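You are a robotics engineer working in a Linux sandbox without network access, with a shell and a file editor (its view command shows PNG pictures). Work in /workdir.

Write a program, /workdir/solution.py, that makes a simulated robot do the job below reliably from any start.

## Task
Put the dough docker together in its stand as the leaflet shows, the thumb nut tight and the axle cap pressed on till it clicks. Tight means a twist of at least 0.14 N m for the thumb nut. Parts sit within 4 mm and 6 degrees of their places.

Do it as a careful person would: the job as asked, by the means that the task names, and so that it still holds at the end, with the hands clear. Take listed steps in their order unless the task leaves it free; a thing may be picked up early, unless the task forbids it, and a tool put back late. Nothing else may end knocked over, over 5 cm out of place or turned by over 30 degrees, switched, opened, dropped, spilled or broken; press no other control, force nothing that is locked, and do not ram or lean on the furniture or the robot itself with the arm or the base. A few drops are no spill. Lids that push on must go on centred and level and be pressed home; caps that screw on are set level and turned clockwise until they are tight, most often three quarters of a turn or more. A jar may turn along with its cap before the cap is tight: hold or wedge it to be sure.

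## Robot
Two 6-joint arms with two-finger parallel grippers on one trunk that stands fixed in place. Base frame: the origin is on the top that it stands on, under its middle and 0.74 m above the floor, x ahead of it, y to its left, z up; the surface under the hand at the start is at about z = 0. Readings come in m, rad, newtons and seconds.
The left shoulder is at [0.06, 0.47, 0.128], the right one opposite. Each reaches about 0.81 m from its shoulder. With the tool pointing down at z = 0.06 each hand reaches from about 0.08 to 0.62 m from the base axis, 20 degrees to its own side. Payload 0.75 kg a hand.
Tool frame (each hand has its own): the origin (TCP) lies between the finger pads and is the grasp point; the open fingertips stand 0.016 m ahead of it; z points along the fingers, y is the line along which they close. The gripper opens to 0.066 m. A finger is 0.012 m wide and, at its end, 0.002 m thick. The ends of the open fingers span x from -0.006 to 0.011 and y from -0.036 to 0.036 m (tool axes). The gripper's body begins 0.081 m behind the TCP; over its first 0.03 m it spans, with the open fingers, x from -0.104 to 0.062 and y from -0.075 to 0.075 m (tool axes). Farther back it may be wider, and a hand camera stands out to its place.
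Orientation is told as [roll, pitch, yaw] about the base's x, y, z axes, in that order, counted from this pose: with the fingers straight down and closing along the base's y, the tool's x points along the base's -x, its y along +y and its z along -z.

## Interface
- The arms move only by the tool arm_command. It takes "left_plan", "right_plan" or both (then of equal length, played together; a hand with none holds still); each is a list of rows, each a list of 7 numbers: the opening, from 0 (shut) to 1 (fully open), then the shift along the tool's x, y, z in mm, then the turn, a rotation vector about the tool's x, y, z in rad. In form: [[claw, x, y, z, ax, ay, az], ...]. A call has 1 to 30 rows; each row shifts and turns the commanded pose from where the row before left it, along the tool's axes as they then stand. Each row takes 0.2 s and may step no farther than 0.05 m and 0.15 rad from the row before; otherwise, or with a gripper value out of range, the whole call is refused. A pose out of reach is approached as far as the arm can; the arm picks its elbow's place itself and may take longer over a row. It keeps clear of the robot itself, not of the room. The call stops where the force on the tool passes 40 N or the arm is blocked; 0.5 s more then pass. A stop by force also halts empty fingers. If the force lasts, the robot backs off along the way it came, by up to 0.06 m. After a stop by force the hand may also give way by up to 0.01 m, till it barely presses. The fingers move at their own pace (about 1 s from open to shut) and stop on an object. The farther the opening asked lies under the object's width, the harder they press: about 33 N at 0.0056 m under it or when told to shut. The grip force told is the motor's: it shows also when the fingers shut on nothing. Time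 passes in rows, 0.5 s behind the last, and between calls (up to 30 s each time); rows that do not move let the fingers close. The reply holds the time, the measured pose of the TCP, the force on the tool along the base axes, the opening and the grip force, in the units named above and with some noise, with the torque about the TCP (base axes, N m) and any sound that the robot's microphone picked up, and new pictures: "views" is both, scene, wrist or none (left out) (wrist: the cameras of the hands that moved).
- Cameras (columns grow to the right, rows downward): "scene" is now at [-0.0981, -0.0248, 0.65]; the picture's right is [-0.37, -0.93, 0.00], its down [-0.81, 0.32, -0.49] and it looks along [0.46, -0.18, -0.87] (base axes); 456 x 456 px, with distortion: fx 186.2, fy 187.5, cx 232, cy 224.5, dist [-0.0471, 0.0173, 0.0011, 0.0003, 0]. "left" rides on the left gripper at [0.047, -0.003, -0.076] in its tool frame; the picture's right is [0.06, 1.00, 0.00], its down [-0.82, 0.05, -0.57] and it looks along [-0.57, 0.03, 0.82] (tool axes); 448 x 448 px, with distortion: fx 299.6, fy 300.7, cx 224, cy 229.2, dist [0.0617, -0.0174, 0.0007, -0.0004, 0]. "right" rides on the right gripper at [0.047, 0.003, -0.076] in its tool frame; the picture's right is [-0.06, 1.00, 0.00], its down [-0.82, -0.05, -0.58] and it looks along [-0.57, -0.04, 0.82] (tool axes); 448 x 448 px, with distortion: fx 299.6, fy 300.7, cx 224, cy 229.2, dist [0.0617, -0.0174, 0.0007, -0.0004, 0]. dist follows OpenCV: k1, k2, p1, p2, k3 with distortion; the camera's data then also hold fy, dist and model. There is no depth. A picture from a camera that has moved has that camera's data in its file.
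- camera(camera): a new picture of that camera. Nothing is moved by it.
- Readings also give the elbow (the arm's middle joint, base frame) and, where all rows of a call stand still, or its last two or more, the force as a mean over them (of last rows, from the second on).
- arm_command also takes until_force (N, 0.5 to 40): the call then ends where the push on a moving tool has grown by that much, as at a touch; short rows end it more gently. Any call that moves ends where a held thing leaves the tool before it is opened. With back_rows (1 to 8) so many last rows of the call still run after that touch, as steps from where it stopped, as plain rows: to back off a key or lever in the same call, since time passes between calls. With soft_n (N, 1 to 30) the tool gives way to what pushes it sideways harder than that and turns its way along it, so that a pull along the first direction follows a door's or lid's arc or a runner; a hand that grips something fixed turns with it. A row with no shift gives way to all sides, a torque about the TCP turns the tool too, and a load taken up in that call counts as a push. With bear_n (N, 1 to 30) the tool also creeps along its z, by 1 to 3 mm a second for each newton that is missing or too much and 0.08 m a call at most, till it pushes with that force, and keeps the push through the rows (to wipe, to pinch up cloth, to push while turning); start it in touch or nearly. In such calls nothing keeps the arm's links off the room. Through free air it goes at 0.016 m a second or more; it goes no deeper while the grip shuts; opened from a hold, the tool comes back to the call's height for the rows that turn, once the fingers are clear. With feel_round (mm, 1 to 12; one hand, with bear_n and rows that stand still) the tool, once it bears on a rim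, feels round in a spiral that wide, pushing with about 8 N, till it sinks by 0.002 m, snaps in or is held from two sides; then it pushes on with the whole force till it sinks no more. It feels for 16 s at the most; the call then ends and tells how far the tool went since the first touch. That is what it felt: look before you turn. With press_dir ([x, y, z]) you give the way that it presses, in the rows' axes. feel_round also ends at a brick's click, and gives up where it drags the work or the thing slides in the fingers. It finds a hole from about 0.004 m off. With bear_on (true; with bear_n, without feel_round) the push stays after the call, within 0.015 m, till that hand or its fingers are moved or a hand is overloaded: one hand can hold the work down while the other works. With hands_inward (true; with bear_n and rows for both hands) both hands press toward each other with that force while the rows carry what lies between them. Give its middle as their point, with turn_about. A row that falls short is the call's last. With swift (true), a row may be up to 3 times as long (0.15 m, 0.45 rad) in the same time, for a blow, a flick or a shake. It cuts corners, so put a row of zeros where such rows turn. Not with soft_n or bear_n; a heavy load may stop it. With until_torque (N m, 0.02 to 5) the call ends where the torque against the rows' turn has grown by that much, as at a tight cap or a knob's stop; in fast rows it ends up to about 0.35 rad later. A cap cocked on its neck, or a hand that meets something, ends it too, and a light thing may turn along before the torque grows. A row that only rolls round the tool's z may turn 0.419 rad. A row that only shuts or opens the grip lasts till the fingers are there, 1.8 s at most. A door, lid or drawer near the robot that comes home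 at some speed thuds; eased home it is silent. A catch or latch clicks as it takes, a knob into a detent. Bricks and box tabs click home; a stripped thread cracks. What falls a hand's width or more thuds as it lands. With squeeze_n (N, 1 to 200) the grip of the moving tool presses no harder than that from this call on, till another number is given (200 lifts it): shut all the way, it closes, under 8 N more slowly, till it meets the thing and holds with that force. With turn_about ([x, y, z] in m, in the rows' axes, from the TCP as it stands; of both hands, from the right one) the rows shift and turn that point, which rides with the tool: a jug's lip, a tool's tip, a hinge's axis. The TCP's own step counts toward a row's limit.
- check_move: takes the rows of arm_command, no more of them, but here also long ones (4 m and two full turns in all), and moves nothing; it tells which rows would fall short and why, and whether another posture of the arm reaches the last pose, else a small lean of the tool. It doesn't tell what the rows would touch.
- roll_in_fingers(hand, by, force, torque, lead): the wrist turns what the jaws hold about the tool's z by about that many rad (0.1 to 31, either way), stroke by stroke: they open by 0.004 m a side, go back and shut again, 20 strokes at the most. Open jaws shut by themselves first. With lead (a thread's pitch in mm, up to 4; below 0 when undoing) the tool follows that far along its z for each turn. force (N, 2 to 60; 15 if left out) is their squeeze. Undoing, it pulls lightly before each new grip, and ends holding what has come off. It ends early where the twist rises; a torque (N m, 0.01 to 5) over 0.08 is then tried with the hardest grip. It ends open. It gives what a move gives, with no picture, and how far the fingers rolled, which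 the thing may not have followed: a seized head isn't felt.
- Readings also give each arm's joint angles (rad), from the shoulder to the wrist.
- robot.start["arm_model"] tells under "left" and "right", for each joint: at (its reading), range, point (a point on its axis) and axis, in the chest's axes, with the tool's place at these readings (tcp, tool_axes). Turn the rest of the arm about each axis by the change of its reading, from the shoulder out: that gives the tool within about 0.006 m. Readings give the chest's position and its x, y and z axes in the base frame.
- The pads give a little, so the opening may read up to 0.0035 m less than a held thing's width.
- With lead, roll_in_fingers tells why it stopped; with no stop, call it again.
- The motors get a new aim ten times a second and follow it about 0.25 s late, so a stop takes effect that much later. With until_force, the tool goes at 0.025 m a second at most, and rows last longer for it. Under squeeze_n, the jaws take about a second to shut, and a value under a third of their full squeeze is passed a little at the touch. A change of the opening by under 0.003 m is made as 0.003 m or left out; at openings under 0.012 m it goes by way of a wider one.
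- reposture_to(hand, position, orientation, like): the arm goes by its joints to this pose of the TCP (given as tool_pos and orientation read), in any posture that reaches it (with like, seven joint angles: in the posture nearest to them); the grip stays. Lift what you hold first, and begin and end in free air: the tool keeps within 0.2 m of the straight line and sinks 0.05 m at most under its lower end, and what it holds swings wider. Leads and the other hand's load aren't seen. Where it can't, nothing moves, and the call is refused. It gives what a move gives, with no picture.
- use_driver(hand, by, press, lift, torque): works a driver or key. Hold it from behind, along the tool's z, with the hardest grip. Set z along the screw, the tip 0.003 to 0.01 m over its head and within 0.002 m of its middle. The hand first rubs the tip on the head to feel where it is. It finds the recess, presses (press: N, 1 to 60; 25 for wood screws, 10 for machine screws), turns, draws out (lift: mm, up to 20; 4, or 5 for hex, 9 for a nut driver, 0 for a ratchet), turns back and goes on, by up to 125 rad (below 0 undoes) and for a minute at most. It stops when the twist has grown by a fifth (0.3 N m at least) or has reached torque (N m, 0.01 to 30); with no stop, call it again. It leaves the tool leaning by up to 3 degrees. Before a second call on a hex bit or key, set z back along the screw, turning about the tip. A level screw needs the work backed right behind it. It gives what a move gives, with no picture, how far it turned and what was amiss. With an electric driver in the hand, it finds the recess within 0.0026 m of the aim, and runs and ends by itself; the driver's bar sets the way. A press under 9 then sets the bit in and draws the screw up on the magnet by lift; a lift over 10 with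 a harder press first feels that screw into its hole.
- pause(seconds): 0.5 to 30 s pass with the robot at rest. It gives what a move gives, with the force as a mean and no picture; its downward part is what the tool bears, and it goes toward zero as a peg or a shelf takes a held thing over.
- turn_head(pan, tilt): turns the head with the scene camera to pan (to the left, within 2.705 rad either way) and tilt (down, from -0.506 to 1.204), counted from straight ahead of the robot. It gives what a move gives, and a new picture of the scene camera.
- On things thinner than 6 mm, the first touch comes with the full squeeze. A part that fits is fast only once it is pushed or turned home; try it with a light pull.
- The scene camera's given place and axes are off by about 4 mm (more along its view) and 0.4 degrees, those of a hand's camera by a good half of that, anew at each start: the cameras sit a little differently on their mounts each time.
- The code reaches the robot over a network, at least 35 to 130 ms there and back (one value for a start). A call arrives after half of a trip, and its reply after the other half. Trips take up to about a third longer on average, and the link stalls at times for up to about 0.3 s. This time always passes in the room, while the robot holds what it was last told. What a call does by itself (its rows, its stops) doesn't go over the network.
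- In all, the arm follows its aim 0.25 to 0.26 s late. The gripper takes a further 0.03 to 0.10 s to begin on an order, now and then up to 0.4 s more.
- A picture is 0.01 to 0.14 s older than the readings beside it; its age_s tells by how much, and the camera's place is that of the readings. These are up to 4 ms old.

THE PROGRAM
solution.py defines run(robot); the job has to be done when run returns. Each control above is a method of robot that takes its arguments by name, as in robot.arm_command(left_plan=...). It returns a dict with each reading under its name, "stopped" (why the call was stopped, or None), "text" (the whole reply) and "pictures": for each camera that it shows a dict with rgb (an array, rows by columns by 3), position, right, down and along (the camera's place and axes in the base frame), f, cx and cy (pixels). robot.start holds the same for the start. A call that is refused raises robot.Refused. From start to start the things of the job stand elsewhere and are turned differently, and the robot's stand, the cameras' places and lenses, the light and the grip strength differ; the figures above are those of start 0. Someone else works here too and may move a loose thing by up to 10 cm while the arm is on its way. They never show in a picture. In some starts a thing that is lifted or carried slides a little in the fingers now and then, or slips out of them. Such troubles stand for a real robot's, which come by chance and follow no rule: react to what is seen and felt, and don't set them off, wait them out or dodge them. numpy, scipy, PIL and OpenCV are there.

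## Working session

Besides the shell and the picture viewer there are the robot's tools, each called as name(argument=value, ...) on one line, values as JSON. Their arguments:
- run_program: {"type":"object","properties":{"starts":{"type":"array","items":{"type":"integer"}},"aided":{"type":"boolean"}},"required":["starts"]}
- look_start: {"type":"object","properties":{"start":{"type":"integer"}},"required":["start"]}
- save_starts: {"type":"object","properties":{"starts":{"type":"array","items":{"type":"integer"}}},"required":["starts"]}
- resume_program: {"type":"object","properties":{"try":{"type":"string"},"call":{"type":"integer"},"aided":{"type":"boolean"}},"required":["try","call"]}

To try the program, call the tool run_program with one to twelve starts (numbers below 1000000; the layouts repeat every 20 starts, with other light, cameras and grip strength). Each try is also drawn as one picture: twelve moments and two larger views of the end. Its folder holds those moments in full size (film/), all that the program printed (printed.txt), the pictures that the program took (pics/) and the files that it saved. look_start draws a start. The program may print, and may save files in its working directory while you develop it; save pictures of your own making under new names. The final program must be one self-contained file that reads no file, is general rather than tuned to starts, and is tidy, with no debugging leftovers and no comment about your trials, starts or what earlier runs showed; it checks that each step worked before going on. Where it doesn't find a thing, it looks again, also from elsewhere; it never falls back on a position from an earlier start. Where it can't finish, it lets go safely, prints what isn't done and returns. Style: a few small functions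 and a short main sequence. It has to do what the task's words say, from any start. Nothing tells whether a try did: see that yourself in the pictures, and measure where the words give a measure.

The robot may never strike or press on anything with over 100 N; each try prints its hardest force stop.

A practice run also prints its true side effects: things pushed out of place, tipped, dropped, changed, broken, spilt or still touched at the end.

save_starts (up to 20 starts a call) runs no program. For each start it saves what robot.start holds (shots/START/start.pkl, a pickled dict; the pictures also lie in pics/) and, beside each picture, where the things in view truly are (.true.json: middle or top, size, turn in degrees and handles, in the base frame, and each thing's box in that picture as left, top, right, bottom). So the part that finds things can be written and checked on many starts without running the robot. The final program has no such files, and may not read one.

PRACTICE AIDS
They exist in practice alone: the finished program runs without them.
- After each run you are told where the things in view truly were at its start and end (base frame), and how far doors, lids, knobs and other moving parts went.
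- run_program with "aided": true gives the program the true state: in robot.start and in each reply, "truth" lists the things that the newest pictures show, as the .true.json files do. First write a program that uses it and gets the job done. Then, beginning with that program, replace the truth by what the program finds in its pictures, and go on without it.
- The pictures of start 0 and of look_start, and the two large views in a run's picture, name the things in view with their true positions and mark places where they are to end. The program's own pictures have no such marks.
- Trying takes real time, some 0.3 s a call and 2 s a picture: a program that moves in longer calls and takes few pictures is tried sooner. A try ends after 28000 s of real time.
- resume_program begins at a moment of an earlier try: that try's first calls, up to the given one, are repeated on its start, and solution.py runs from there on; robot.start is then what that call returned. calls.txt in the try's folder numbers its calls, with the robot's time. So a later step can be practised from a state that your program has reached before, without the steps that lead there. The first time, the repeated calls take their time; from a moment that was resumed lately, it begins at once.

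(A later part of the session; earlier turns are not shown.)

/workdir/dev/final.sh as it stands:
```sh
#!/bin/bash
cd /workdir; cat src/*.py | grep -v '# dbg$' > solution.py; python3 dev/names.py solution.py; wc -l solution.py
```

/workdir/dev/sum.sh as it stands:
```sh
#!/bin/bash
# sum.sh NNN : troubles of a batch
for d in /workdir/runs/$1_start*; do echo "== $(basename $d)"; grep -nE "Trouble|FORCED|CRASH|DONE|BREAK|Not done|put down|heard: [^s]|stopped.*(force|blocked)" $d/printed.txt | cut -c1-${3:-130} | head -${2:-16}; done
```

run_program(starts=[141,143,146,147,149,153], aided=true)

```text
start 141: the program ran to its end; ended at 1622 s after 824 calls; force stops 0; side effects: none; picture: runs/031_start141/film.png
truly, at the start (base frame, m): docker frame middle [0.319, -0.054, 0.024], turned -90.0 degrees; end disc middle [0.26, -0.25, 0.025], turned -90.0 degrees; pin wheel middle [0.145, 0.212, 0.026], turned -90.0 degrees; spacer middle [0.135, -0.255, 0.025], turned -90.0 degrees; pin wheel middle [0.145, 0.122, 0.026], turned -90.0 degrees; spacer middle [0.135, -0.318, 0.025], turned -90.0 degrees; pin wheel middle [0.235, 0.212, 0.026], turned -90.0 degrees; spacer middle [0.195, -0.255, 0.025], turned -90.0 degrees; pin wheel middle [0.235, 0.122, 0.026], turned -90.0 degrees; spacer middle [0.195, -0.318, 0.025], turned -90.0 degrees; pin wheel middle [0.315, 0.167, 0.026], turned -90.0 degrees; end disc middle [0.26, -0.322, 0.025], turned -90.0 degrees; thumb nut middle [0.383, -0.234, 0.019], turned 124.0 degrees; axle cap middle [0.391, -0.313, 0.021], turned 108.0 degrees; docker stand middle [0.17, -0.08, 0.064], turned -90.0 degrees; docker drying board middle [0.255, -0.05, 0.014], turned -90.0 degrees
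truly, at the end (base frame, m): docker frame middle [0.17, -0.095, 0.11], turned -89.0 degrees; end disc middle [0.169, -0.006, 0.16], turned -161.0 degrees; pin wheel middle [0.169, -0.006, 0.062], turned -70.0 degrees; pin wheel middle [0.169, -0.006, 0.105], turned -70.0 degrees; pin wheel middle [0.169, -0.006, 0.084], turned -107.0 degrees; pin wheel middle [0.169, -0.006, 0.127], turned -71.0 degrees; pin wheel middle [0.169, -0.006, 0.149], turned 73.0 degrees; thumb nut middle [0.169, -0.006, 0.174], turned 134.0 degrees; axle cap middle [0.169, -0.006, 0.195], turned 145.0 degrees; docker stand middle [0.17, -0.08, 0.064], turned -90.0 degrees; docker drying board middle [0.255, -0.05, 0.014], turned -90.0 degrees
ess [-0.  0. -5.] [0.9, -1.2, 8.6] [  0. -10.   4.  -2.  -8.   3.]
  tip [ 1.8 -0.4  0. ] 0.83
  on axle cap [ 0.2 -0.   0.2] share 0.84 colour 1.00 under 0.56
mark ring13 752 t=1544
mark set_upright 752 t=1544
ALL DONE
BREAKAWAY -0.32:-0.27 -0.34:-0.25 -0.36:-0.23 -0.38:-0.19 -0.41:-0.24 -0.43:-0.21 -0.45:-0.17 -0.47:-0.16 -0.49:-0.14 -0.51:-0.14 -0.53:-0.09 -0.55:-0.11 -0.57:-0.11 -0.59:-0.11
                                                                                                                                                                                                                                                                                                                                                                                                                                                                                                                                                                                                                                                                                                                                                                                                                                                                                                                                                                                                                                                                                                                                                                                                                                                                                                                  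                                                                                                                                                                                                                                                                                                                                                                                                                                                                                                                                                                                                                                                                                                                                                                                                                                                                  .

start 143: the program ran to its end; ended at 1757 s after 867 calls; force stops 0; side effects: none; picture: runs/031_start143/film.png
truly, at the start (base frame, m): docker frame middle [0.369, -0.104, 0.024], turned -90.0 degrees; end disc middle [0.31, -0.3, 0.025], turned -90.0 degrees; pin wheel middle [0.195, 0.162, 0.026], turned -90.0 degrees; spacer middle [0.185, -0.305, 0.025], turned -90.0 degrees; pin wheel middle [0.195, 0.072, 0.026], turned -90.0 degrees; spacer middle [0.185, -0.368, 0.025], turned -90.0 degrees; pin wheel middle [0.285, 0.162, 0.026], turned -90.0 degrees; spacer middle [0.245, -0.305, 0.025], turned -90.0 degrees; pin wheel middle [0.285, 0.072, 0.026], turned -90.0 degrees; spacer middle [0.245, -0.368, 0.025], turned -90.0 degrees; pin wheel middle [0.365, 0.117, 0.026], turned -90.0 degrees; end disc middle [0.31, -0.372, 0.025], turned -90.0 degrees; thumb nut middle [0.365, -0.287, 0.019], turned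 -83.0 degrees; axle cap middle [0.516, -0.367, 0.009], turned 98.0 degrees; docker stand middle [0.22, -0.13, 0.064], turned -90.0 degrees; docker drying board middle [0.305, -0.1, 0.014], turned -90.0 degrees
truly, at the end (base frame, m): docker frame middle [0.22, -0.143, 0.11], turned -89.0 degrees; end disc middle [0.219, -0.053, 0.16], turned -162.0 degrees; pin wheel middle [0.219, -0.053, 0.062], turned -72.0 degrees; pin wheel middle [0.219, -0.053, 0.105], turned -35.0 degrees; pin wheel middle [0.219, -0.054, 0.084], turned -108.0 degrees; pin wheel middle [0.219, -0.053, 0.127], turned -34.0 degrees; pin wheel middle [0.219, -0.053, 0.149], turned -71.0 degrees; thumb nut middle [0.219, -0.054, 0.174], turned -76.0 degrees; axle cap middle [0.219, -0.054, 0.195], turned -40.0 degrees; docker stand middle [0.22, -0.129, 0.064], turned -90.0 degrees; docker drying board middle [0.305, -0.1, 0.014], turned -90.0 degrees
9, 13.5] [  1. -10. -10. -22.  -2.  -5.]
  tip [-2.3 -0.9  0. ] 0.75
  on axle cap [-0.2 -0.1  1.6] share 0.71 colour 1.00 under 0.62
mark ring13 774 t=1636
  tip [ 0.9 -0.5  0. ] 0.73
mark set_upright 795 t=1678
ALL DONE
BREAKAWAY -0.38:-0.00 -0.39:-0.14 -0.41:-0.16 -0.44:-0.14 -0.45:-0.12 -0.48:-0.08 -0.50:0.01 -0.53:0.02 -0.55:-0.04 -0.56:-0.02 -0.58:-0.12 -0.59:-0.15 -0.61:-0.19 -0.63:-0.26
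                                                                                                                                                                                                                                                                                                                                                                                                                                                                                                                                                                                                                                                                                                                                                                                                                                                                                                                                                                                                                                                                                                                                                                                                                                                                                                                                                                                                                                                                                                                                                                                                                                                                                                                                                                                                                                                                                                                                                                                                                                                                                                                                                                                    .

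start 146: the program ran to its end; ended at 1731 s after 858 calls; force stops 0; side effects: none; picture: runs/031_start146/film.png
truly, at the start (base frame, m): docker frame middle [0.319, -0.054, 0.024], turned -90.0 degrees; end disc middle [0.26, -0.25, 0.025], turned -90.0 degrees; pin wheel middle [0.145, 0.212, 0.026], turned -90.0 degrees; spacer middle [0.135, -0.255, 0.025], turned -90.0 degrees; pin wheel middle [0.145, 0.122, 0.026], turned -90.0 degrees; spacer middle [0.135, -0.318, 0.025], turned -90.0 degrees; pin wheel middle [0.235, 0.212, 0.026], turned -90.0 degrees; spacer middle [0.195, -0.255, 0.025], turned -90.0 degrees; pin wheel middle [0.235, 0.122, 0.026], turned -90.0 degrees; spacer middle [0.195, -0.318, 0.025], turned -90.0 degrees; pin wheel middle [0.315, 0.167, 0.026], turned -90.0 degrees; end disc middle [0.26, -0.322, 0.025], turned -90.0 degrees; thumb nut middle [0.335, -0.184, 0.019], turned -32.0 degrees; axle cap middle [0.445, -0.267, 0.01], turned -164.0 degrees; dough docker leaflet middle [0.545, -0.05, 0.133], turned -90.0 degrees; docker stand middle [0.17, -0.08, 0.064], turned -90.0 degrees
truly, at the end (base frame, m): docker frame middle [0.17, -0.094, 0.11], turned -89.0 degrees; end disc middle [0.168, -0.005, 0.16], turned -170.0 degrees; pin wheel middle [0.169, -0.005, 0.062], turned -72.0 degrees; pin wheel middle [0.169, -0.005, 0.105], turned -68.0 degrees; pin wheel middle [0.169, -0.005, 0.084], turned -110.0 degrees; pin wheel middle [0.168, -0.005, 0.127], turned -70.0 degrees; pin wheel middle [0.168, -0.005, 0.149], turned 72.0 degrees; thumb nut middle [0.168, -0.005, 0.174], turned 32.0 degrees; axle cap middle [0.168, -0.005, 0.195], turned 29.0 degrees; docker stand middle [0.17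, -0.079, 0.064], turned -90.0 degrees; docker drying board middle [0.255, -0.05, 0.014], turned -90.0 degrees
ess [-0.  0. -5.] [2.6, 10.1, 17.4] [  5. -16.  -6.  44.  -4.   1.]
  tip [ 1.8 -2.3  0. ] 0.81
  on axle cap [ 0.4 -0.3  0.6] share 0.85 colour 1.00 under 0.56
mark ring13 786 t=1653
mark set_upright 786 t=1653
ALL DONE
BREAKAWAY -0.30:-0.05 -0.32:-0.12 -0.33:-0.15 -0.36:-0.12 -0.38:-0.05 -0.40:-0.10 -0.42:0.03 -0.44:-0.02 -0.46:-0.11 -0.47:-0.14 -0.49:-0.20 -0.50:-0.25 -0.53:-0.23 -0.55:-0.23
                                                                                                                                                                                                                                                                                                                                                                                                                                                                                                                                                                                                                                                                                                                                                                                                                                                                                                                                                                                                                                                                                                                                                                                                                                                                                                                                                                                                                                                                                                                                                                                                                                                                                                                                                                                                                                                                                                                                                                   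                                                                                                                                                                                                                 .

start 147: the program ran to its end; ended at 1611 s after 841 calls; force stops 0; side effects: none; picture: runs/031_start147/film.png
truly, at the start (base frame, m): docker frame middle [0.319, -0.054, 0.024], turned -90.0 degrees; end disc middle [0.26, -0.25, 0.025], turned -90.0 degrees; pin wheel middle [0.145, 0.212, 0.026], turned -90.0 degrees; spacer middle [0.135, -0.255, 0.025], turned -90.0 degrees; pin wheel middle [0.145, 0.122, 0.026], turned -90.0 degrees; spacer middle [0.135, -0.318, 0.025], turned -90.0 degrees; pin wheel middle [0.235, 0.212, 0.026], turned -90.0 degrees; spacer middle [0.195, -0.255, 0.025], turned -90.0 degrees; pin wheel middle [0.235, 0.122, 0.026], turned -90.0 degrees; spacer middle [0.195, -0.318, 0.025], turned -90.0 degrees; pin wheel middle [0.315, 0.167, 0.026], turned -90.0 degrees; end disc middle [0.26, -0.322, 0.025], turned -90.0 degrees; thumb nut middle [0.406, -0.195, 0.019], turned -39.0 degrees; axle cap middle [0.373, -0.338, 0.021], turned -21.0 degrees; docker stand middle [0.17, -0.08, 0.064], turned -90.0 degrees
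truly, at the end (base frame, m): docker frame middle [0.171, -0.092, 0.11], turned -90.0 degrees; end disc middle [0.171, -0.003, 0.16], turned -159.0 degrees; pin wheel middle [0.17, -0.003, 0.062], turned -71.0 degrees; pin wheel middle [0.17, -0.003, 0.105], turned 149.0 degrees; pin wheel middle [0.17, -0.003, 0.084], turned -107.0 degrees; pin wheel middle [0.17, -0.003, 0.127], turned -72.0 degrees; pin wheel middle [0.171, -0.003, 0.149], turned -69.0 degrees; thumb nut middle [0.171, -0.003, 0.174], turned -68.0 degrees; axle cap middle [0.171, -0.003, 0.195], turned 16.0 degrees; docker stand middle [0.17, -0.079, 0.064], turned -90.0 degrees; docker drying board middle [0.255, -0.049, 0.014], turned -90.0 degrees
press [-0. -0. -8.] [-1.9, -4.5, 9.0] [ -0. -11. -11.   3.  -1.  -0.]
  tip [0.  0.4 0. ] 0.81
  on axle cap [ 0.3 -0.   1. ] share 0.79 colour 1.00 under 0.56
mark ring13 769 t=1535
mark set_upright 769 t=1535
ALL DONE
BREAKAWAY -0.25:-0.22 -0.27:-0.25 -0.29:-0.24 -0.31:-0.23 -0.33:-0.24 -0.35:-0.23 -0.38:-0.16 -0.39:-0.14 -0.42:-0.15 -0.44:-0.12 -0.46:-0.11 -0.48:-0.09 -0.50:-0.10 -0.52:-0.06
                                                                                                                                                                                                                                                                                                                                                                                                                                                                                                                                                                                                                                                                                                                                                                                                                                                                                                                                                                                                                                                                                                                                                                                                                                                                                                                   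                                                                                                                                                                                                                                                                                                                                                                                                                                                                                                                                                                                                                                                                                                                                                                                                                                                                 .

start 149: the program ran to its end; ended at 2079 s after 1054 calls; force stops 0; side effects: none; picture: runs/031_start149/film.png
truly, at the start (base frame, m): docker frame middle [0.319, -0.054, 0.024], turned -90.0 degrees; end disc middle [0.26, -0.25, 0.025], turned -90.0 degrees; pin wheel middle [0.145, 0.212, 0.026], turned -90.0 degrees; spacer middle [0.135, -0.255, 0.025], turned -90.0 degrees; pin wheel middle [0.145, 0.122, 0.026], turned -90.0 degrees; spacer middle [0.135, -0.318, 0.025], turned -90.0 degrees; pin wheel middle [0.235, 0.212, 0.026], turned -90.0 degrees; spacer middle [0.195, -0.255, 0.025], turned -90.0 degrees; pin wheel middle [0.235, 0.122, 0.026], turned -90.0 degrees; spacer middle [0.195, -0.318, 0.025], turned -90.0 degrees; pin wheel middle [0.315, 0.167, 0.026], turned -90.0 degrees; end disc middle [0.26, -0.322, 0.025], turned -90.0 degrees; thumb nut middle [0.394, -0.265, 0.019], turned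 -68.0 degrees; axle cap middle [0.349, -0.395, 0.009], turned 161.0 degrees; docker stand middle [0.17, -0.08, 0.064], turned -90.0 degrees
truly, at the end (base frame, m): docker frame middle [0.17, -0.093, 0.11], turned -90.0 degrees; end disc middle [0.17, -0.004, 0.16], turned -161.0 degrees; pin wheel middle [0.169, -0.003, 0.062], turned -76.0 degrees; pin wheel middle [0.169, -0.004, 0.105], turned -69.0 degrees; pin wheel middle [0.17, -0.004, 0.084], turned -108.0 degrees; pin wheel middle [0.169, -0.004, 0.127], turned -70.0 degrees; pin wheel middle [0.17, -0.004, 0.149], turned 73.0 degrees; thumb nut middle [0.17, -0.004, 0.174], turned -75.0 degrees; axle cap middle [0.17, -0.004, 0.195], turned 156.0 degrees; docker stand middle [0.17, -0.08, 0.064], turned -90.0 degrees; docker drying board middle [0.255, -0.05, 0.014], turned -90.0 degrees
.1, 4.1, 14.9] [  1.  -8. -16.  42.   1.   1.]
  tip [2.7 0.9 0. ] 0.84
  on axle cap [ 0.4 -0.4 -0.5] share 0.80 colour 1.00 under 0.56
mark ring13 960 t=1960
  tip [0.4 1.4 0. ] 0.8
mark set_upright 982 t=2003
ALL DONE
BREAKAWAY -0.26:0.11 -0.27:-0.02 -0.29:-0.16 -0.31:-0.25 -0.32:-0.27 -0.34:-0.29 -0.36:-0.29 -0.39:-0.26 -0.41:-0.25 -0.43:-0.23 -0.45:-0.23 -0.47:-0.20 -0.49:-0.20 -0.51:-0.21
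                                                                                                                                                                                                                                                                                                                                                                                                                                                                                                                                                                                                                                                                                                                                                                                                                                                                                                                                                                                                                                                                                                                                                                                                                                                                                                                                                                                                                                                                                                                                                                                                                                                                                                                                                                                                                                                                                                                                                                                                                                                                                                                                                                                    .

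start 153: the program ran to its end; ended at 1805 s after 987 calls; force stops 0; side effects: none; picture: runs/031_start153/film.png
truly, at the start (base frame, m): docker frame middle [0.319, -0.054, 0.024], turned -90.0 degrees; end disc middle [0.26, -0.25, 0.025], turned -90.0 degrees; pin wheel middle [0.145, 0.212, 0.026], turned -90.0 degrees; spacer middle [0.135, -0.255, 0.025], turned -90.0 degrees; pin wheel middle [0.145, 0.122, 0.026], turned -90.0 degrees; spacer middle [0.135, -0.318, 0.025], turned -90.0 degrees; pin wheel middle [0.235, 0.212, 0.026], turned -90.0 degrees; spacer middle [0.195, -0.255, 0.025], turned -90.0 degrees; pin wheel middle [0.235, 0.122, 0.026], turned -90.0 degrees; spacer middle [0.195, -0.318, 0.025], turned -90.0 degrees; pin wheel middle [0.315, 0.167, 0.026], turned -90.0 degrees; end disc middle [0.26, -0.322, 0.025], turned -90.0 degrees; thumb nut middle [0.239, -0.188, 0.019], turned 21.0 degrees; axle cap middle [0.303, -0.297, 0.021], turned 16.0 degrees; docker stand middle [0.17, -0.08, 0.064], turned -90.0 degrees; docker drying board middle [0.255, -0.05, 0.014], turned -90.0 degrees
truly, at the end (base frame, m): docker frame middle [0.171, -0.094, 0.11], turned -90.0 degrees; end disc middle [0.172, -0.005, 0.16], turned -90.0 degrees; pin wheel middle [0.17, -0.005, 0.062], turned -156.0 degrees; pin wheel middle [0.171, -0.005, 0.105], turned -72.0 degrees; pin wheel middle [0.17, -0.005, 0.084], turned -109.0 degrees; pin wheel middle [0.171, -0.006, 0.127], turned -71.0 degrees; pin wheel middle [0.171, -0.005, 0.149], turned 180.0 degrees; thumb nut middle [0.171, -0.005, 0.174], turned -3.0 degrees; axle cap middle [0.172, -0.005, 0.195], turned -127.0 degrees; docker stand middle [0.17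, -0.08, 0.064], turned -90.0 degrees; docker drying board middle [0.255, -0.05, 0.014], turned -90.0 degrees
press [-0. -0. -5.] [-0.4, -5.7, 3.8] [  0. -12.   4.  -1. -10.   2.]
  tip [1.4 0.9 0. ] 0.72
  on axle cap [ 0.1 -0.3 -0.2] share 0.60 colour 1.00 under 0.60
mark ring13 915 t=1732
mark set_upright 915 t=1732
ALL DONE
BREAKAWAY -0.27:-0.06 -0.29:-0.10 -0.31:-0.06 -0.33:-0.11 -0.34:-0.07 -0.37:-0.01 -0.38:-0.11 -0.40:-0.09 -0.41:-0.26 -0.43:-0.28 -0.45:-0.27 -0.47:-0.26 -0.49:-0.26 -0.52:-0.24
                                                                                                                                                                                                                                                                                                                                                                                                                                                                                                                                                                                                                                                                                                                                                                                                                                                                                                                                                                                                                                                                                                                                                                                                                                                                                                                                                                                                                                                                                                                                                                                                                                                                                                                                                                                                                                                                                                                                                                    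                                                                                                                                                                                                                .
```

```bash
cd /workdir && dev/sum.sh 031 16 110; for s in 141 143 146 147 149 153; do echo $s; grep -E "step q6" runs/031_start$s/printed.txt | awk '{printf "%s ", $5}'; echo; grep -c "click" runs/031_start$s/printed.txt; done; dev/final.sh
```

```text
== 031_start141
116:  [388] stopped: stopped in row 8 (left hand): the force on the tool changed by as much as was asked; the 
213:ALL DONE
214:BREAKAWAY -0.32:-0.27 -0.34:-0.25 -0.36:-0.23 -0.38:-0.19 -0.41:-0.24 -0.43:-0.21 -0.45:-0.17 -0.47:-0.16 
== 031_start143
83:  [292] stopped: stopped in row 9 (right hand): the force on the tool changed by as much as was asked; the 
84:  [293] stopped: stopped in row 4 (right hand): the force on the tool changed by as much as was asked; the 
137:  [439] stopped: stopped in row 9 (right hand): the force on the tool changed by as much as was asked; the
204: put down cap [ 349.1 -238.7   21.5] [-76.1  58.5  57.9]
223:ALL DONE
224:BREAKAWAY -0.38:-0.00 -0.39:-0.14 -0.41:-0.16 -0.44:-0.14 -0.45:-0.12 -0.48:-0.08 -0.50:0.01 -0.53:0.02 -0
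== 031_start146
51:  [204] stopped: stopped in row 9 (right hand): the force on the tool changed by as much as was asked; the 
52:  [205] stopped: stopped in row 4 (right hand): the force on the tool changed by as much as was asked; the 
53:  [206] stopped: stopped in row 5 (right hand): the force on the tool changed by as much as was asked; the 
54:  [207] heard: thud
199: put down cap [ 302.4 -202.7   21.6] [-18.9 105.9 -97.8]
204: put down cap [ 297.5 -204.3   21.6] [ 70.4  68.5 -68.2]
222:ALL DONE
223:BREAKAWAY -0.30:-0.05 -0.32:-0.12 -0.33:-0.15 -0.36:-0.12 -0.38:-0.05 -0.40:-0.10 -0.42:0.03 -0.44:-0.02 -
== 031_start147
129:  [424] stopped: stopped in row 9 (right hand): the force on the tool changed by as much as was asked; the
130:  [425] stopped: stopped in row 4 (right hand): the force on the tool changed by as much as was asked; the
220:ALL DONE
221:BREAKAWAY -0.25:-0.22 -0.27:-0.25 -0.29:-0.24 -0.31:-0.23 -0.33:-0.24 -0.35:-0.23 -0.38:-0.16 -0.39:-0.14 
== 031_start149
81:Trouble: the spacer does not go onto the axle
82: put down spacer [ 362.2 -196.2   25.9] [  0.2  -1.2 131.8]
185:Trouble: the nut does not go onto the axle
186: put down nut [ 378.2 -196.2   26.9] [  0.4  -0.1 -90.1]
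194:Trouble: stopped in row 5 (right hand): the held thing left the tool
239: put down cap [ 378.2 -204.7   21.6] [ 91.3  19.7 -18.8]
258:ALL DONE
259:BREAKAWAY -0.26:0.11 -0.27:-0.02 -0.29:-0.16 -0.31:-0.25 -0.32:-0.27 -0.34:-0.29 -0.36:-0.29 -0.39:-0.26 -
== 031_start153
28:  [150] stopped: stopped in row 10 (right hand): the force on the tool changed by as much as was asked; the
29:  [151] stopped: stopped in row 4 (right hand): the force on the tool changed by as much as was asked; the 
30:  [152] stopped: stopped in row 5 (right hand): the force on the tool changed by as much as was asked; the 
102:  [348] stopped: stopped in row 8 (left hand): the force on the tool changed by as much as was asked; the 
116:  [386] stopped: stopped in row 9 (right hand): the force on the tool changed by as much as was asked; the
117:  [387] stopped: stopped in row 4 (right hand): the force on the tool changed by as much as was asked; the
118:  [388] stopped: stopped in row 4 (right hand): the force on the tool changed by as much as was asked; the
145:Trouble: the spacer does not go onto the axle
146: put down spacer [ 377.9 -197.2   25.4] [ -0.1  -0.4 119.8]
259:ALL DONE
260:BREAKAWAY -0.27:-0.06 -0.29:-0.10 -0.31:-0.06 -0.33:-0.11 -0.34:-0.07 -0.37:-0.01 -0.38:-0.11 -0.40:-0.09 
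141
0.163 0.181 0.196 0.199 0.208 0.246 0.248 0.273 0.280 
0
143
0.050 0.248 0.273 0.267 0.280 
0
146
0.142 0.170 0.277 0.274 0.314 
0
147
0.049 0.169 0.166 0.182 0.180 0.192 0.229 0.238 0.232 0.255 0.235 0.255 0.253 0.282 
0
149
0.150 0.200 0.230 0.230 0.255 0.269 0.262 0.245 0.305 
0
153
0.081 0.139 0.171 0.194 0.179 0.199 0.206 0.239 0.158 0.206 0.191 0.011 0.049 0.041 0.058 0.179 0.131 0.213 0.233 0.241 0.264 0.241 0.265 0.279 0.281 
0
unused local points in oblong_in
unused local labels in oblong_in
unused local middle in frame_in
unused local errors in misfit
unused local share in routes
unused local chance in routes
unused local centre in measure_load
unused local shadow in stations
unused local tip in over_axle
unused {'run'}
1833 solution.py
```

```bash
cd /workdir && cat src/a_base.py src/b_arm.py src/f_room.py src/g_job.py src/h_frame.py | grep -v '# dbg$'
```

```text
"""Puts the dough docker together in its stand.

The hand cameras first survey the board; these pictures also calibrate both arms. Every part is
then found by fitting its outline to the pictures, measured again in the fingers, brought to its
place and checked there. Lengths are in metres, angles in radians.
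"""
from copy import copy
from itertools import product

import cv2
import numpy as np
from scipy.optimize import least_squares, lsq_linear
from scipy.spatial.transform import Rotation

X, Y, Z = np.eye(3)
BOARD_TOP = 0.012


class Failed(Exception):
    """A step did not work."""


# ---------------------------------------------------------------- geometry

def unit(v):
    return v / (np.linalg.norm(v, axis=-1, keepdims=True) + 1e-12)


def norm(v):
    return np.linalg.norm(v, axis=-1)


def turn(v):
    """The rotation matrix of a rotation vector."""
    return cv2.Rodrigues(np.asarray(v, float))[0]


def turn_of(R):
    """The rotation vector of a rotation matrix."""
    return Rotation.from_matrix(R).as_rotvec()


def swing(a, b):
    """The least rotation that takes direction a to direction b."""
    axis = np.cross(a, b)
    return turn(unit(axis) * np.arctan2(norm(axis), a @ b))


def ramp(value, low, high):
    return np.clip((value - low) / (high - low), 0, 1)


def wrap(angle, period=2 * np.pi):
    return (angle + period / 2) % period - period / 2


def heading(v):
    return np.arctan2(v[1], v[0])


def between(a, b, n):
    return np.asarray(a) + np.linspace(0, 1, n)[:, None] * (np.asarray(b) - a)


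def grid(reach, step, first=X, second=Y):
    t = np.arange(-reach, reach + step / 2, step)
    return (t[:, None, None] * first + t[None, :, None] * second).reshape(-1, len(first))


class Pose:
    """A place p with axes R; pose @ other chains poses, pose @ points moves points."""

    def __init__(self, p=(0, 0, 0), R=np.eye(3)):
        self.p, self.R = np.array(p, float), np.array(R, float)

    def __matmul__(self, other):
        if isinstance(other, Pose):
            return Pose(self.p + self.R @ other.p, self.R @ other.R)
        return self.p + np.asarray(other) @ self.R.T

    def __add__(self, shift):
        return Pose(self.p + shift, self.R)

    def inverse(self):
        return Pose(-self.R.T @ self.p, self.R.T)

    def nudged(self, change):
        """Shifted and turned along its own axes by six numbers."""
        return self @ Pose(change[:3], turn(change[3:6]))

    def toward(self, other, share):
        return Pose(self.p + share * (other.p - self.p), self.R @ turn(share * turn_of(self.R.T @ other.R)))


def turned_about(point, rotation, pose):
    return Pose(point, turn(rotation)) @ (pose + -point)


# ---------------------------------------------------------------- arms

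UPPER_ARM, FOREARM, HAND = np.array([0.05955, 0, 0.3]), 0.3, 0.1997
JOINT_LOW = np.array([-2.95, -1.75, 0.28, -2.95, -1.75, -2.95])
JOINT_HIGH = np.array([2.95, 1.2, 2.7, 2.95, 2.1, 2.95])
JOINT_STEP = np.array([0.07, 0.07, 0.09, 0.11, 0.11, 0.13])
RUN_UP = np.array([0.008, 0.006, 0.008, 0.014, 0.014, 0.014])
STIFFNESS = np.array([45, 265, 230, 12, 37, 12])
RESTING = 0.3  # the share of the shoulder's friction that bears down when the arm is told to stay where it is
FULL_GAP = 0.066


class Arm:
    """One arm. Joint angles are as read; poses are true ones, corrected by the calibration."""

    def __init__(self, robot, name):
        self.robot, self.name = robot, name
        self.side = 1 if name == 'left' else -1
        self.shoulder = np.array([0.06, 0.47 * self.side, 0.128])
        self.error = np.zeros(15)  # joint offsets, shift of the base, shift and turn of the tool
        self.claw, self.opened = 1.0, FULL_GAP  # the opening asked, and the gap from which the fingers last shut
        self.load = None  # what is held: its kind and its pose in the tool's axes
        self.leans = []  # the leans of the tool with which it can put the next part on
        self.way = np.zeros(6)  # the way that each joint last went
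        self.clicks = 0  # how many were heard during its moves
        self.read(robot.start)
        camera = self.told.inverse() @ camera_pose(robot.start['pictures'][name])
        self.mount = Pose([0.047, -0.003 * self.side, -0.0755], camera.R)  # the camera in the tool's axes

    def read(self, reply):
        self.reply = reply
        self.gap = reply[self.name + '_finger_gap']
        R = Rotation.from_euler('xyz', reply[self.name + '_orientation']).as_matrix() * [-1, 1, -1]
        self.told = Pose(reply[self.name + '_tool_pos'], R)
        rough = np.delete(reply[self.name + '_joint angles'], 2) * np.where([1, 0, 0, 1, 0, 1], -self.side, 1)
        fine = self.inverse(self.told, rough)
        self.q = rough if fine is None else fine
        return reply

    def links(self, q):
        """The tool's pose, and each joint's place and axis."""
        R, p, places, axes = np.eye(3), self.shoulder, [], []
        for angle, axis, link in zip(q, (Z, Y, Y, Z, Y, Z), (0 * Z, UPPER_ARM, FOREARM * Z, 0 * Z, 0 * Z, HAND * Z)):
            R = R @ turn(angle * axis)
            places.append(p)
            axes.append(R @ axis)
            p = p + R @ link
        return Pose(p, R), np.array(places), np.array(axes)

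    def inverse(self, pose, like=None):
        wrist, upper = pose.p - HAND * pose.R[:, 2] - self.shoulder, norm(UPPER_ARM)
        cos = (wrist @ wrist - upper ** 2 - FOREARM ** 2) / (2 * upper * FOREARM)
        if abs(cos) > 1:
            return None
        bend, knee = np.arccos(cos), np.arctan2(UPPER_ARM[0], UPPER_ARM[2])
        lean = np.arctan2(norm(wrist[:2]), wrist[2]) - np.arctan2(FOREARM * np.sin(bend), upper + FOREARM * cos)
        M = turn(-(lean + bend) * Y) @ turn(-heading(wrist) * Z) @ pose.R
        q = np.array([heading(wrist), lean - knee, bend + knee,
                      heading(M[:, 2]), np.arccos(np.clip(M[2, 2], -1, 1)), np.arctan2(M[2, 1], -M[2, 0])])
        flipped = np.r_[q[:3], wrap(q[3] + np.pi), -q[4], wrap(q[5] + np.pi)]
        return q if like is None else min(q, flipped, key=lambda option: norm(option - like))

    def pose(self, q=None, error=None):
        q, error = self.q if q is None else q, self.error if error is None else error
        return self.links(q + error[:6])[0].nudged(error[9:]) + error[6:9]

    def joints(self, pose, like=None):
        """The joint angles for a pose, or None where the arm cannot take it."""
        q = self.inverse((pose + -self.error[6:9]) @ Pose().nudged(self.error[9:]).inverse(), like)
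        if q is None:
            return None
        q = q - self.error[:6]
        return q if np.all((q > JOINT_LOW) & (q < JOINT_HIGH)) else None

    def downward(self, place, lean=0.0, spin=0.0, sway=0.0):
        """Axes of a tool that points down at a place, leans away from the shoulder and is spun."""
        return turn(heading(place - self.shoulder) * Z) @ turn((np.pi - lean) * Y) @ turn(sway * X) @ turn(spin * Z)

    def command(self, q, way):
        """The pose to ask for, so that weight and friction leave the joints at q."""
        reach = norm((self.links(q)[1][3] - self.shoulder)[:2])
        sag = np.array([0, 0.048 * reach, 0.005, 0, 0, 0])
        friction = np.array([0.0025, 0.004 + 0.033 * reach, 0.007, 0.0025, 0.0043, 0.0037])
        return self.links(q - sag + way * friction)[0]

    def send(self, rows, **options):
        for start in range(0, len(rows), 30):
            plan = [[self.claw] + [float(v) for v in row] for row in rows[start:start + 30]]
            reply = self.read(self.robot.arm_command(**{self.name + '_plan': plan}, **options))
            self.clicks += any(sound in str(reply.get('heard')) for sound in ('snap', 'click'))
            if reply['stopped']:
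                self.way, lost = RESTING * np.eye(6)[1], 'left the tool' in reply['stopped']
                self.load = None if lost else self.load
                if lost or not options:
                    raise Failed(reply['stopped'].split(';')[0])
                break
        return reply

    def follow(self, path, way=None, rest=1, **options):
        """Goes through a list of joint angles and comes to rest."""
        rows, last, at = [], self.q, self.command(self.q, self.way)
        for q, ahead in zip([self.q] + path, path[:1] + path):
            moves = np.abs(ahead - last) > 1e-3
            self.way, last = np.where(moves, np.sign(ahead - last), self.way) if way is None else way, np.where(moves, q, last)
            goal = self.command(q, self.way)
            angle = turn_of(at.R.T @ goal.R)
            count = int(max(norm(goal.p - at.p) / 0.049, norm(angle) / 0.149)) + 1
            rows += [np.r_[(goal.p - at.p) @ at.R @ turn(angle * i / count) * 1000, angle] / count for i in range(count)]
            at = goal
        return self.send(rows + [np.zeros(6)] * rest, **options)

    def rest(self):
        return np.array([-0.33 * self.side, -0.48, 1.96, 0, 1.66, 0])

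    def arc(self, start, end, pace=1.0):
        """Joint angles on the direct way between two postures."""
        return list(between(start, end, int(np.abs((end - start) / JOINT_STEP / pace).max()) + 2)[1:])

    def chain(self, q, poses, step=0.02):
        """Joint angles on straight ways from a posture through some poses, or None if it cannot be done."""
        start, path = self.pose(q), [q]
        for goal in poses:
            count = int(max(norm(goal.p - start.p) / step, norm(turn_of(start.R.T @ goal.R)) / 0.1)) + 1
            for i in range(count):
                path.append(self.joints(start.toward(goal, (i + 1) / count), path[-1]))
                if path[-1] is None or np.abs(path[-1] - path[-2]).max() > 0.5:
                    return None
            start = goal
        return path[1:]

    def line(self, goal, step=0.02):
        path = self.chain(self.q, [goal], step)
        if path is None:
            raise Failed(f'the {self.name} arm cannot reach that far')
        return path

    def move(self, goal, step=0.02, **options):
        return self.follow(self.line(goal, step), **options)

    def creep(self, goal, point, way):
        """A fine move of a point of the tool to where the goal has it, in which no joint turns back."""
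        end = self.joints(goal, self.q)
        if end is None:
            raise Failed(f'the {self.name} arm cannot reach that far')
        _, places, axes = self.links(end)
        effect = np.hstack([np.cross(axes, goal @ point - places), axes]).T / np.array([[3e-4, 3e-4, 1e-3, 0.01, 0.01, 0.02]]).T
        step = way * lsq_linear(effect * way, effect @ (end - self.q), (0, np.inf)).x
        return self.follow(list(between(self.q, self.q + step, int(norm(step) / 0.02) + 2)[1:]), way, 2)

    def ease(self, goal, point, onward):
        """Comes to a pose with each joint taking up its play on the way that it will have to go on."""
        path = self.chain(self.q, [goal + -onward, goal], 1)
        if path is None:
            raise Failed(f'the {self.name} arm cannot reach that far')
        way = np.where(path[-1] < path[-2], -1, 1)
        run_up = path[-1] - path[-2] + way * RUN_UP
        self.move(self.pose(path[-1] - 1.4 * run_up), 0.012)
        for share in (0.8, 0.4, 0.15, 0):
            self.creep(self.pose(path[-1] - share * run_up), point, way)

    def press(self, point, force):
        """Bends the joints so that a point of the tool presses with a force, and lets off again."""
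        _, places, axes = self.links(self.q)
        aim = self.q + np.cross(axes, self.pose() @ point - places) @ force / STIFFNESS
        if not self.follow(list(between(self.q, aim, 14)[1:]), rest=3, until_force=40)['stopped']:
            reached, self.q = self.q, aim
            self.follow(list(between(aim, reached, 6)[1:]), np.zeros(6))

    def slacken(self):
        """Takes the strain out of the big joints, so that the hand rests lightly on what it holds and cannot creep up."""
        self.follow([self.q], np.r_[0, RESTING, 0, self.way[3:]])

    def grip(self, gap, **options):
        self.claw, self.opened = float(np.clip(gap / FULL_GAP, 0, 1)), gap or self.opened
        return self.send([np.zeros(6)] * 2, **options)

    def release(self):
        self.load = None
        self.grip(max(self.opened, self.gap + 0.012))

    def look(self):
        return View(self.send([np.zeros(6)], views='wrist')['pictures'][self.name], self)


# ---------------------------------------------------------------- keeping clear

BODY = np.array([[[-0.04, -0.075, -0.135], [0.062, 0.075, -0.081]], [[-0.104, -0.035, -0.14], [0, 0.035, -0.081]]])
FINGER_BOXES = np.array([[[-0.005, 0, 0.005], [0.011, 0.005, 0.017]], [[-0.013, 0, -0.015], [0.014, 0.015, 0.005]],
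                         [[-0.025, 0, -0.045], [0.02, 0.026, -0.015]], [[-0.035, 0, -0.081], [0.025, 0.04, -0.045]]])
LOAD = np.array([[[-0.025, -0.03, -0.005], [0.03, 0.03, 0.025]]])


def balls(points, radius):
    points = np.atleast_2d(points)
    return np.c_[points, np.full(len(points), radius)]


def clearance(arm, q, things, gap=FULL_GAP, load=False):
    """The least room between an arm and a set of balls, or between its gripper's body and the board."""
    tool, places = arm.pose(q), arm.links(q)[1]
    finger = FINGER_BOXES + gap / 2 * Y
    boxes = np.vstack([BODY, finger, np.sort(finger * [1, -1, 1], axis=1)] + [LOAD] * load)
    local = (tool.inverse() @ things[:, :3])[:, None]
    room = [(norm(local - np.clip(local, boxes[:, 0], boxes[:, 1])).min(1) - things[:, 3]).min()]
    for a, b in ((places[2], places[3]), (places[3], tool @ (-0.14 * Z))):
        along = np.clip((things[:, :3] - a) @ (b - a) / norm(b - a) ** 2, 0, 1)
        room.append((norm(things[:, :3] - a - along[:, None] * (b - a)) - things[:, 3]).min() - 0.035)
    room.append(tool.p[2] + np.min((boxes if load else BODY) * tool.R[2], axis=1).sum(1).min() - BOARD_TOP)
    return min(room)


def arm_balls(arm):
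    tool, places = arm.pose(), arm.links(arm.q)[1]
    return np.vstack([balls(between(places[2], places[3], 10), 0.04), balls(between(places[3], tool @ (-0.05 * Z), 6), 0.04),
                      balls(tool @ np.array([[-0.07, 0, -0.11], [0.02, 0.04, -0.11], [0.02, -0.04, -0.11]]), 0.045),
                      balls(tool @ between(-arm.gap / 2 * Y, arm.gap / 2 * Y, 3), 0.02)])


def trunk_balls(arms):
    """The head's pole and the feet of the arms."""
    feet = [balls(between(arm.shoulder * [1, 1, 0], arm.shoulder + 0.03 * Z, 6), 0.06) for arm in arms]
    return np.vstack(feet + [balls(between(0 * Z, 0.04 * Z, 3), 0.048), balls(between(0.08 * Z, [-0.08, 0, 0.6], 25), 0.034)])


def in_the_way(things, place, eye):
    """Whether any of some balls stands between a place and an eye."""
    sight, offsets = unit(eye - place), things[:, :3] - place
    return np.any((offsets @ sight > 0.03) & (norm(np.cross(offsets, sight)) < things[:, 3] + 0.008))


def behind_leaflet(leaflet, place):
    x, y, _ = leaflet.inverse() @ place
    return x > 0.004 and abs(y) < LEAFLET_HALF[1] + 0.2 * x
< truncated lines 332-409 >
...s(self.arms)] + ([frame_balls(self.frame)] if self.frame else [])
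        if self.stand:
            stand = stand_balls(self.stand)
            found.append(stand[stand[:, 2] > PLATE_TOP])
        return np.vstack(found) + [0, 0, 0, 0.002]

    def obstacles(self, arm, without=None):
        found = [trunk_balls(self.arms)] + [balls(peg, 0.004) for peg in self.pegs + self.snags]
        found += [part_balls(kind, pose) for kind, pose in self.loose if pose is not without]
        if self.frame and without is not self.frame:
            found += [frame_balls(self.frame)] + [part_balls(*part) for part in self.stacked()]
        if self.other(arm).load:
            found.append(arm_balls(self.other(arm)))
        if self.leaflet:
            found.append(leaflet_balls(self.leaflet))
        if self.stand:
            found.append(stand_balls(self.stand))
        return np.vstack(found)

    def routes(self, arm, end):
        """Lists of postures to pass on the way to another: none, then higher ones, then random ones."""
        yield []
        ends = [(arm.pose(q), q) for q in (arm.q, end)]
        for height in (0.1, 0.16, 0.22, 0.27, 0.31):
            stops = [arm.joints(pose + (height - pose.p[2]) * Z, q) for pose, q in ends if pose.p[2] < height]
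            stops = [q for q in stops if q is not None]
            yield stops
            for share in (0.25, 0.6) * (height > 0.2):
                yield [q + share * (arm.rest() - q) * [0, 1, 1, 0, 0, 0] for q in stops or (arm.q, end)]
        chance = np.random.default_rng(self.round)
        for _ in range(300):
            yield [np.clip(q + chance.normal(size=6) * 0.3 - 0.2 * np.eye(6)[1], JOINT_LOW, JOINT_HIGH) for q in (arm.q, end)]

    def go(self, arm, end):
        """Takes an arm through free air to a posture, on a way that keeps clear."""
        things = np.vstack([self.obstacles(arm), arm_balls(self.other(arm))])

        def room(q):
            return clearance(arm, q, things, arm.gap, bool(arm.load))

        ends = [(arm.pose(q).p, room(q) - 0.003) for q in (arm.q, end)]
        for stops in self.routes(arm, end):
            legs = list(zip([arm.q] + stops, stops + [end]))
            if all(room(q) > min(0.022, *(own + 0.2 * max(norm(arm.pose(q).p - place) - 0.02, 0) for place, own in ends))
                   for a, b in legs for q in arm.arc(a, b, 0.5)):
                return arm.follow([q for a, b in legs for q in arm.arc(a, b) + [b]][:-1])
        raise Failed(f'there is no free way for the {arm.name} arm')

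    def park(self, arm):
        if norm(arm.q - arm.rest()) > 0.1:
            self.go(arm, arm.rest())

    def travel(self, arm, goal):
        """Takes a hand to a pose; the other makes way unless it holds something."""
        end = arm.joints(goal)
        if end is None:
            raise Failed(f'the {arm.name} arm cannot reach that far')
        if not self.other(arm).load:
            self.park(self.other(arm))
        self.go(arm, end)

    def look_at(self, arm, target, height, lean, spin, sway, screens=np.zeros((0, 4))):
        """A picture of a point, or None if the hand cannot get there or one of some balls would hide the point."""
        R = arm.downward(target, lean, spin, sway)
        sight, lens = R @ [-0.3, 0, 0.95], R @ arm.mount.p
        goal = Pose(target - lens + sight * (height - target[2] + lens[2]) / sight[2], R)
        q = arm.joints(goal)
        if q is None or in_the_way(screens, target, goal.p + lens) or clearance(arm, q, self.obstacles(arm)) < 0.022:
            return None
        self.travel(arm, goal)
        return arm.look().without(screens)

    def look_round(self, arm, target, height, count=3, first=0, **options):
        """Pictures of a point from several sides."""
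        if arm.claw < 1:
            arm.grip(FULL_GAP)
        views, sides = [], np.roll(SIDES, -first, 0)
        for more, side in product((0, 0.06, 0.12), sides):
            view = len(views) < count and self.look_at(arm, target, height + more, *side, **options)
            views += [view] * bool(view)
        return views

    def find_board(self):
        for pan, tilt in ((-0.1, 1.1), (0.3, 0.9), (-0.5, 0.9), (0.0, 0.7)):
            view = View(self.robot.turn_head(pan=pan, tilt=tilt)['pictures']['scene'])
            self.board = board_in(view)
            if self.board:
                self.leaflet = leaflet_in(view, self.board)
                return
        raise Failed('the board is not to be seen')

    def survey(self):
        """Calibrates the arms and finds the rings, the stand and the frame."""
        for arm in self.arms:
            self.park(arm)
        self.find_board()
        survey, views = Survey(self.arms), []
        for arm in self.arms:
            known = False
            for x, y, height, lean, spin, sway in np.roll(SURVEY, self.round, 0):
                target = self.board @ [x, y * arm.side, 0.02]
                view = self.look_at(arm, target, height + 0.01 * self.round, lean, -spin * arm.side, -sway * arm.side)
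                if view and not known:
                    known = find_camera(arm, view)
                    view = View(view.picture, arm)
                if view and known:
                    views.append(view)
                    survey.add(view, self.board)
            if sum(view.arm is arm for view, _, _ in survey.sights) < 6:
                raise Failed(f'the {arm.name} hand does not see the rings')
        survey.adjust(30)
        if survey.spread > 0.3:
            raise Failed('the pictures do not agree')
        for view in views:
            view.camera = view.arm.pose(view.q) @ view.arm.mount
        board = best_fit(views, board_shape, [self.board], [0.004, 0.004, 0, 0, 0, 0.02], 0.024)[0]
        self.board, self.leaflet = board, board @ self.board.inverse() @ self.leaflet
        self.loose = [(kind, with_pins(views, Pose(mark)) if kind == 'wheel' else Pose(mark))
                      for i, (kind, mark) in enumerate(zip(survey.kinds, survey.marks))
                      if sum(i in marks for _, marks, _ in survey.sights) > 1]
        self.pegs = [np.r_[(pose.p + self.board.R @ shift)[:2], BOARD_TOP + 0.011]
                     for kind, pose in self.loose for shift in [0 * X] + [SPARE_PEG] * (kind == 'disc')]
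        views = [view for view in views if norm((view.camera.p - self.board.p)[:2]) < 0.22]
        self.stand, self.frame = stand_in(views, self.board), frame_in(views, self.board)

    def sweep(self, start, height):
        """Pictures of the board and the table round it, from a place outward, each with the point looked at."""
        targets = [self.board @ [x, y, 0] for x in (-0.2, -0.02, 0.16) for y in np.linspace(-0.36, 0.36, 5)]
        for target in [np.r_[start[:2], BOARD_TOP]] + sorted(targets, key=lambda target: norm(target - start)):
            for view in self.look_round(self.by_reach(target)[0], target, height, 1, 2 + self.round):
                yield view, target

    def find(self, name, finder, start, middle=0 * Z):
        """The pose of the stand or the frame, looked for anew."""
        for view, _ in self.sweep(start, 0.27):
            rough = finder([view], self.board)
            pose = rough and finder(self.look_round(view.arm, rough @ middle, 0.25, 4, self.round), self.board)
            if pose:
                return pose
        raise Failed(f'the {name} is not to be seen')

    def locate(self, kind, near):
        """Looks closely at a place and notes the part that lies there, if any."""
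        views = []
        for arm in self.by_reach(near):
            views += self.look_round(arm, near, 0.13, 3 - len(views), self.round, screens=self.screens()) if len(views) < 2 else []
        if len(views) < 2:
            return None
        pose, share = part_in(views, kind, near)
        centre = centre_of(kind, pose)
        known = self.on_axle(centre) or any(norm(centre - centre_of(*part)) < 0.008 for part in self.loose)
        if share < 0.45 or known or behind_leaflet(self.leaflet, centre):
            return None
        self.loose.append((kind, pose))
        return pose

    def search(self, kind):
        """Looks for a part that is not yet known."""
        tried = []
        for view, target in self.sweep(self.board @ [0.12, -0.22, 0] if self.last_seen is None else self.last_seen, 0.2):
            view = view.without(self.screens())
            for spot in spots(view, kind, BOARD_TOP + HEIGHT[kind], target, 0.16)[:6]:
                if not behind_leaflet(self.leaflet, spot) and all(norm(spot - other) > 0.012 for other in tried):
                    if part_in([view], kind, spot)[1] > max(0.6 - 0.05 * self.round, 0.4):
                        tried.append(spot)
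                        if self.locate(kind, spot):
                            return
        raise Failed(f'a {kind} is not to be seen')

    def find_parts(self):
        for kind in ORDER[len(self.stack):]:
            while sum(other == kind for other, _ in self.loose) < ORDER[len(self.stack):].count(kind):
                self.search(kind)


# ---------------------------------------------------------------- seating the frame

def frame_grip(bench, arm):
    """The tool's pose on the handle that leaves most room on the whole way into the stand."""
    things, seat, options = bench.obstacles(arm, bench.frame), bench.stand @ SEAT, []
    for face, roll, lean, flip, distance in product((1, -1), (0.0, 0.17), (0.0, 0.15, 0.3, 0.45), (1, -1), (0.09, 0.105)):
        R = turn((roll - np.pi / 2) * face * Y) @ turn(lean * X) @ turn(np.pi * Y) @ turn(flip * np.pi / 2 * Z)
        grip = Pose(on_handle(distance), R) @ Pose([-0.003, 0, -0.008 - 0.014 * roll])
        poses = [frame @ grip for frame in (bench.frame + 0.13 * Z, seat + 0.06 * Z, seat)] + [seat @ grip @ Pose(-0.03 * Z)]
        q = arm.joints(bench.frame @ grip)
        path = None if q is None else arm.chain(q, poses, 0.04)
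        room = min(clearance(arm, q, things, 0.036) for q in [q] + path) if path else 0
        if room > 0.002:
            options.append((min(room, 0.027) - 0.01 * roll - 0.003 * lean - 0.05 * distance, grip))
    return max(options, key=lambda option: option[0], default=(0, None))[1]


def take_frame(bench):
    """Takes the frame by its handle and lifts it. Gives the arm that holds it."""
    for arm in bench.by_reach(bench.frame @ HANDLE_MIDDLE):
        grip = frame_grip(bench, arm)
        if grip:
            break
    else:
        raise Failed('there is no room to take the frame')
    goal = bench.frame @ grip
    arm.grip(0.037)
    bench.travel(arm, goal @ Pose(-0.07 * Z))
    view = arm.look()
    seen, share, _ = fit([view], upright_frame, bench.frame, [0.001, 0.002, 0.002, 0.01, 0.002, 0.002])
    along = seen @ between(on_handle(HANDLE_START + 0.005), on_handle(HANDLE_END - 0.005), 12)
    red = np.sum(likeness('cap', view.colour(along)) * view.shows(along)) / max(view.shows(along).sum(), 4)
    if share < 0.35 or red < 0.6 or norm(seen @ grip.p - goal.p) > 0.004:
        raise Failed('the frame is not where it was')
    arm.ease(goal @ Pose(-0.012 * Z), 0 * Z, 0.01 * goal.R[:, 2])
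    arm.creep(goal, 0 * Z, arm.way)
    arm.grip(0)
    if abs(arm.gap - 2 * HANDLE_RADIUS + 0.001) > 0.003:
        raise Failed('the fingers have missed the handle')
    arm.load = 'frame', arm.pose().inverse() @ bench.frame
    bench.last_seen, bench.lifted_from, bench.frame = goal.p, arm.pose(), None
    arm.move(arm.pose() + 0.03 * Z, 0.01)
    arm.move(arm.pose() + min(0.1, 0.16 - arm.pose().p[2]) * Z)
    return arm


def side_views(bench, arm):
    """Pictures of the stand from two or three sides."""
    target = bench.stand @ SEAT @ [0, -0.04, 0.06]
    views = [bench.look_at(arm, target, 0.25, lean, 0, sway) for lean, sway in ((0.45, -0.4), (0.4, 0.0), (0.3, 0.4))]
    views = [view for view in views if view]
    return views if len(views) > 1 else bench.look_round(arm, target, 0.27)


def watch_stand(bench, arm):
    """Measures the stand again, or finds it anew if it has been moved. Gives the pictures."""
    for _ in range(2):
        views = side_views(bench, arm)
        stand, share, _ = fit(views, stand_shape, bench.stand, [0.004, 0.004, 0.0005, 0, 0, 0.04], (6, 4, 3, 2, 1.5))
        bench.stand = stand if share > 0.5 else bench.find('stand', stand_in, bench.stand.p)
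        if share > 0.5:
            if bench.other(arm).load:
                bench.park(arm)
            return views
    raise Failed('the stand is not to be seen')


def upright_frame_in(views, guess):
    """The frame near a pose, or None."""
    pose, share, _ = refit(views, upright_frame, guess, [0.002] * 3 + [0.02] * 3, tries=20)
    if share < 0.6:
        pose, share, _ = refit(views, upright_frame, guess, [0.006] * 3 + [0.1] * 3, (12, 8, 5, 3, 2, 1.5), 60)
    return pose if share > 0.55 else None


def lower_frame(bench, arm):
    """Brings the held frame over the stand, has the other hand look at both, and sets it in."""
    for _ in range(4):
        watch_stand(bench, bench.other(arm))
        seat = bench.stand @ SEAT
        arm.move((seat + 0.06 * Z) @ arm.load[1].inverse())
        arm.move((seat + 0.028 * Z) @ arm.load[1].inverse(), 0.008)
        bench.frame = arm.pose() @ arm.load[1]
        frame = upright_frame_in(watch_stand(bench, bench.other(arm)) + [arm.look()], bench.frame)
        if not frame:
            raise Failed('the frame is not to be seen in the hand')
        seat, held = bench.stand @ SEAT, arm.pose().inverse() @ frame
        arm.load = 'frame', held
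        if norm(frame.p - seat.p - 0.028 * Z) < 0.012:
            arm.ease((seat + 0.015 * Z) @ held.inverse(), held.p, -0.008 * Z)
            arm.creep((seat + 0.001 * Z) @ held.inverse(), held.p, arm.way)
            if norm(arm.pose() @ held.p - seat.p) < 0.006:
                bench.frame = seat
                arm.release()
                return arm.move(arm.pose() @ Pose(-0.03 * Z), 0.01)
        arm.move(arm.pose() + 0.04 * Z, 0.01)
    raise Failed('the frame does not go into the stand')


def is_seated(bench, arm):
    """Looks whether the frame is in the stand, and notes how it is there."""
    views = watch_stand(bench, arm)
    bench.frame = upright_frame_in(views, bench.stand @ SEAT)
    if not bench.frame:
        return False
    off = (bench.stand @ SEAT).inverse() @ bench.frame
    return norm(off.p) < 0.004 and abs(off.R[2, 1]) < 0.03 and norm(turn_of(off.R)) < 0.11


def seat_frame(bench):
    bench.stand = bench.stand or bench.find('stand', stand_in, bench.board.p)
    if bench.round and is_seated(bench, bench.left):
        return
    start = bench.board.p if bench.last_seen is None else bench.last_seen
    bench.frame = bench.frame or bench.find('frame', frame_in, start, HANDLE_MIDDLE / 2 + 0.04 * Z)
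    arm = take_frame(bench)
    lower_frame(bench, arm)
    if not is_seated(bench, bench.other(arm)):
        raise Failed('the frame does not sit in the stand')
```

```bash
cd /workdir && for s in 141 143 146 147 149 153; do grep -h "heard" runs/031_start$s/printed.txt | awk '{print $3,$4}' | sort | uniq -c | tr '\n' ' '; echo; done; grep -n "dbg\|traceback\|desc(" solution.py; cp solution.py final_v1.py
```

```text
      1 snap  
      1 snap  
      1 snap        1 thud  
      1 snap  
      1 snap  
      1 snap  
```

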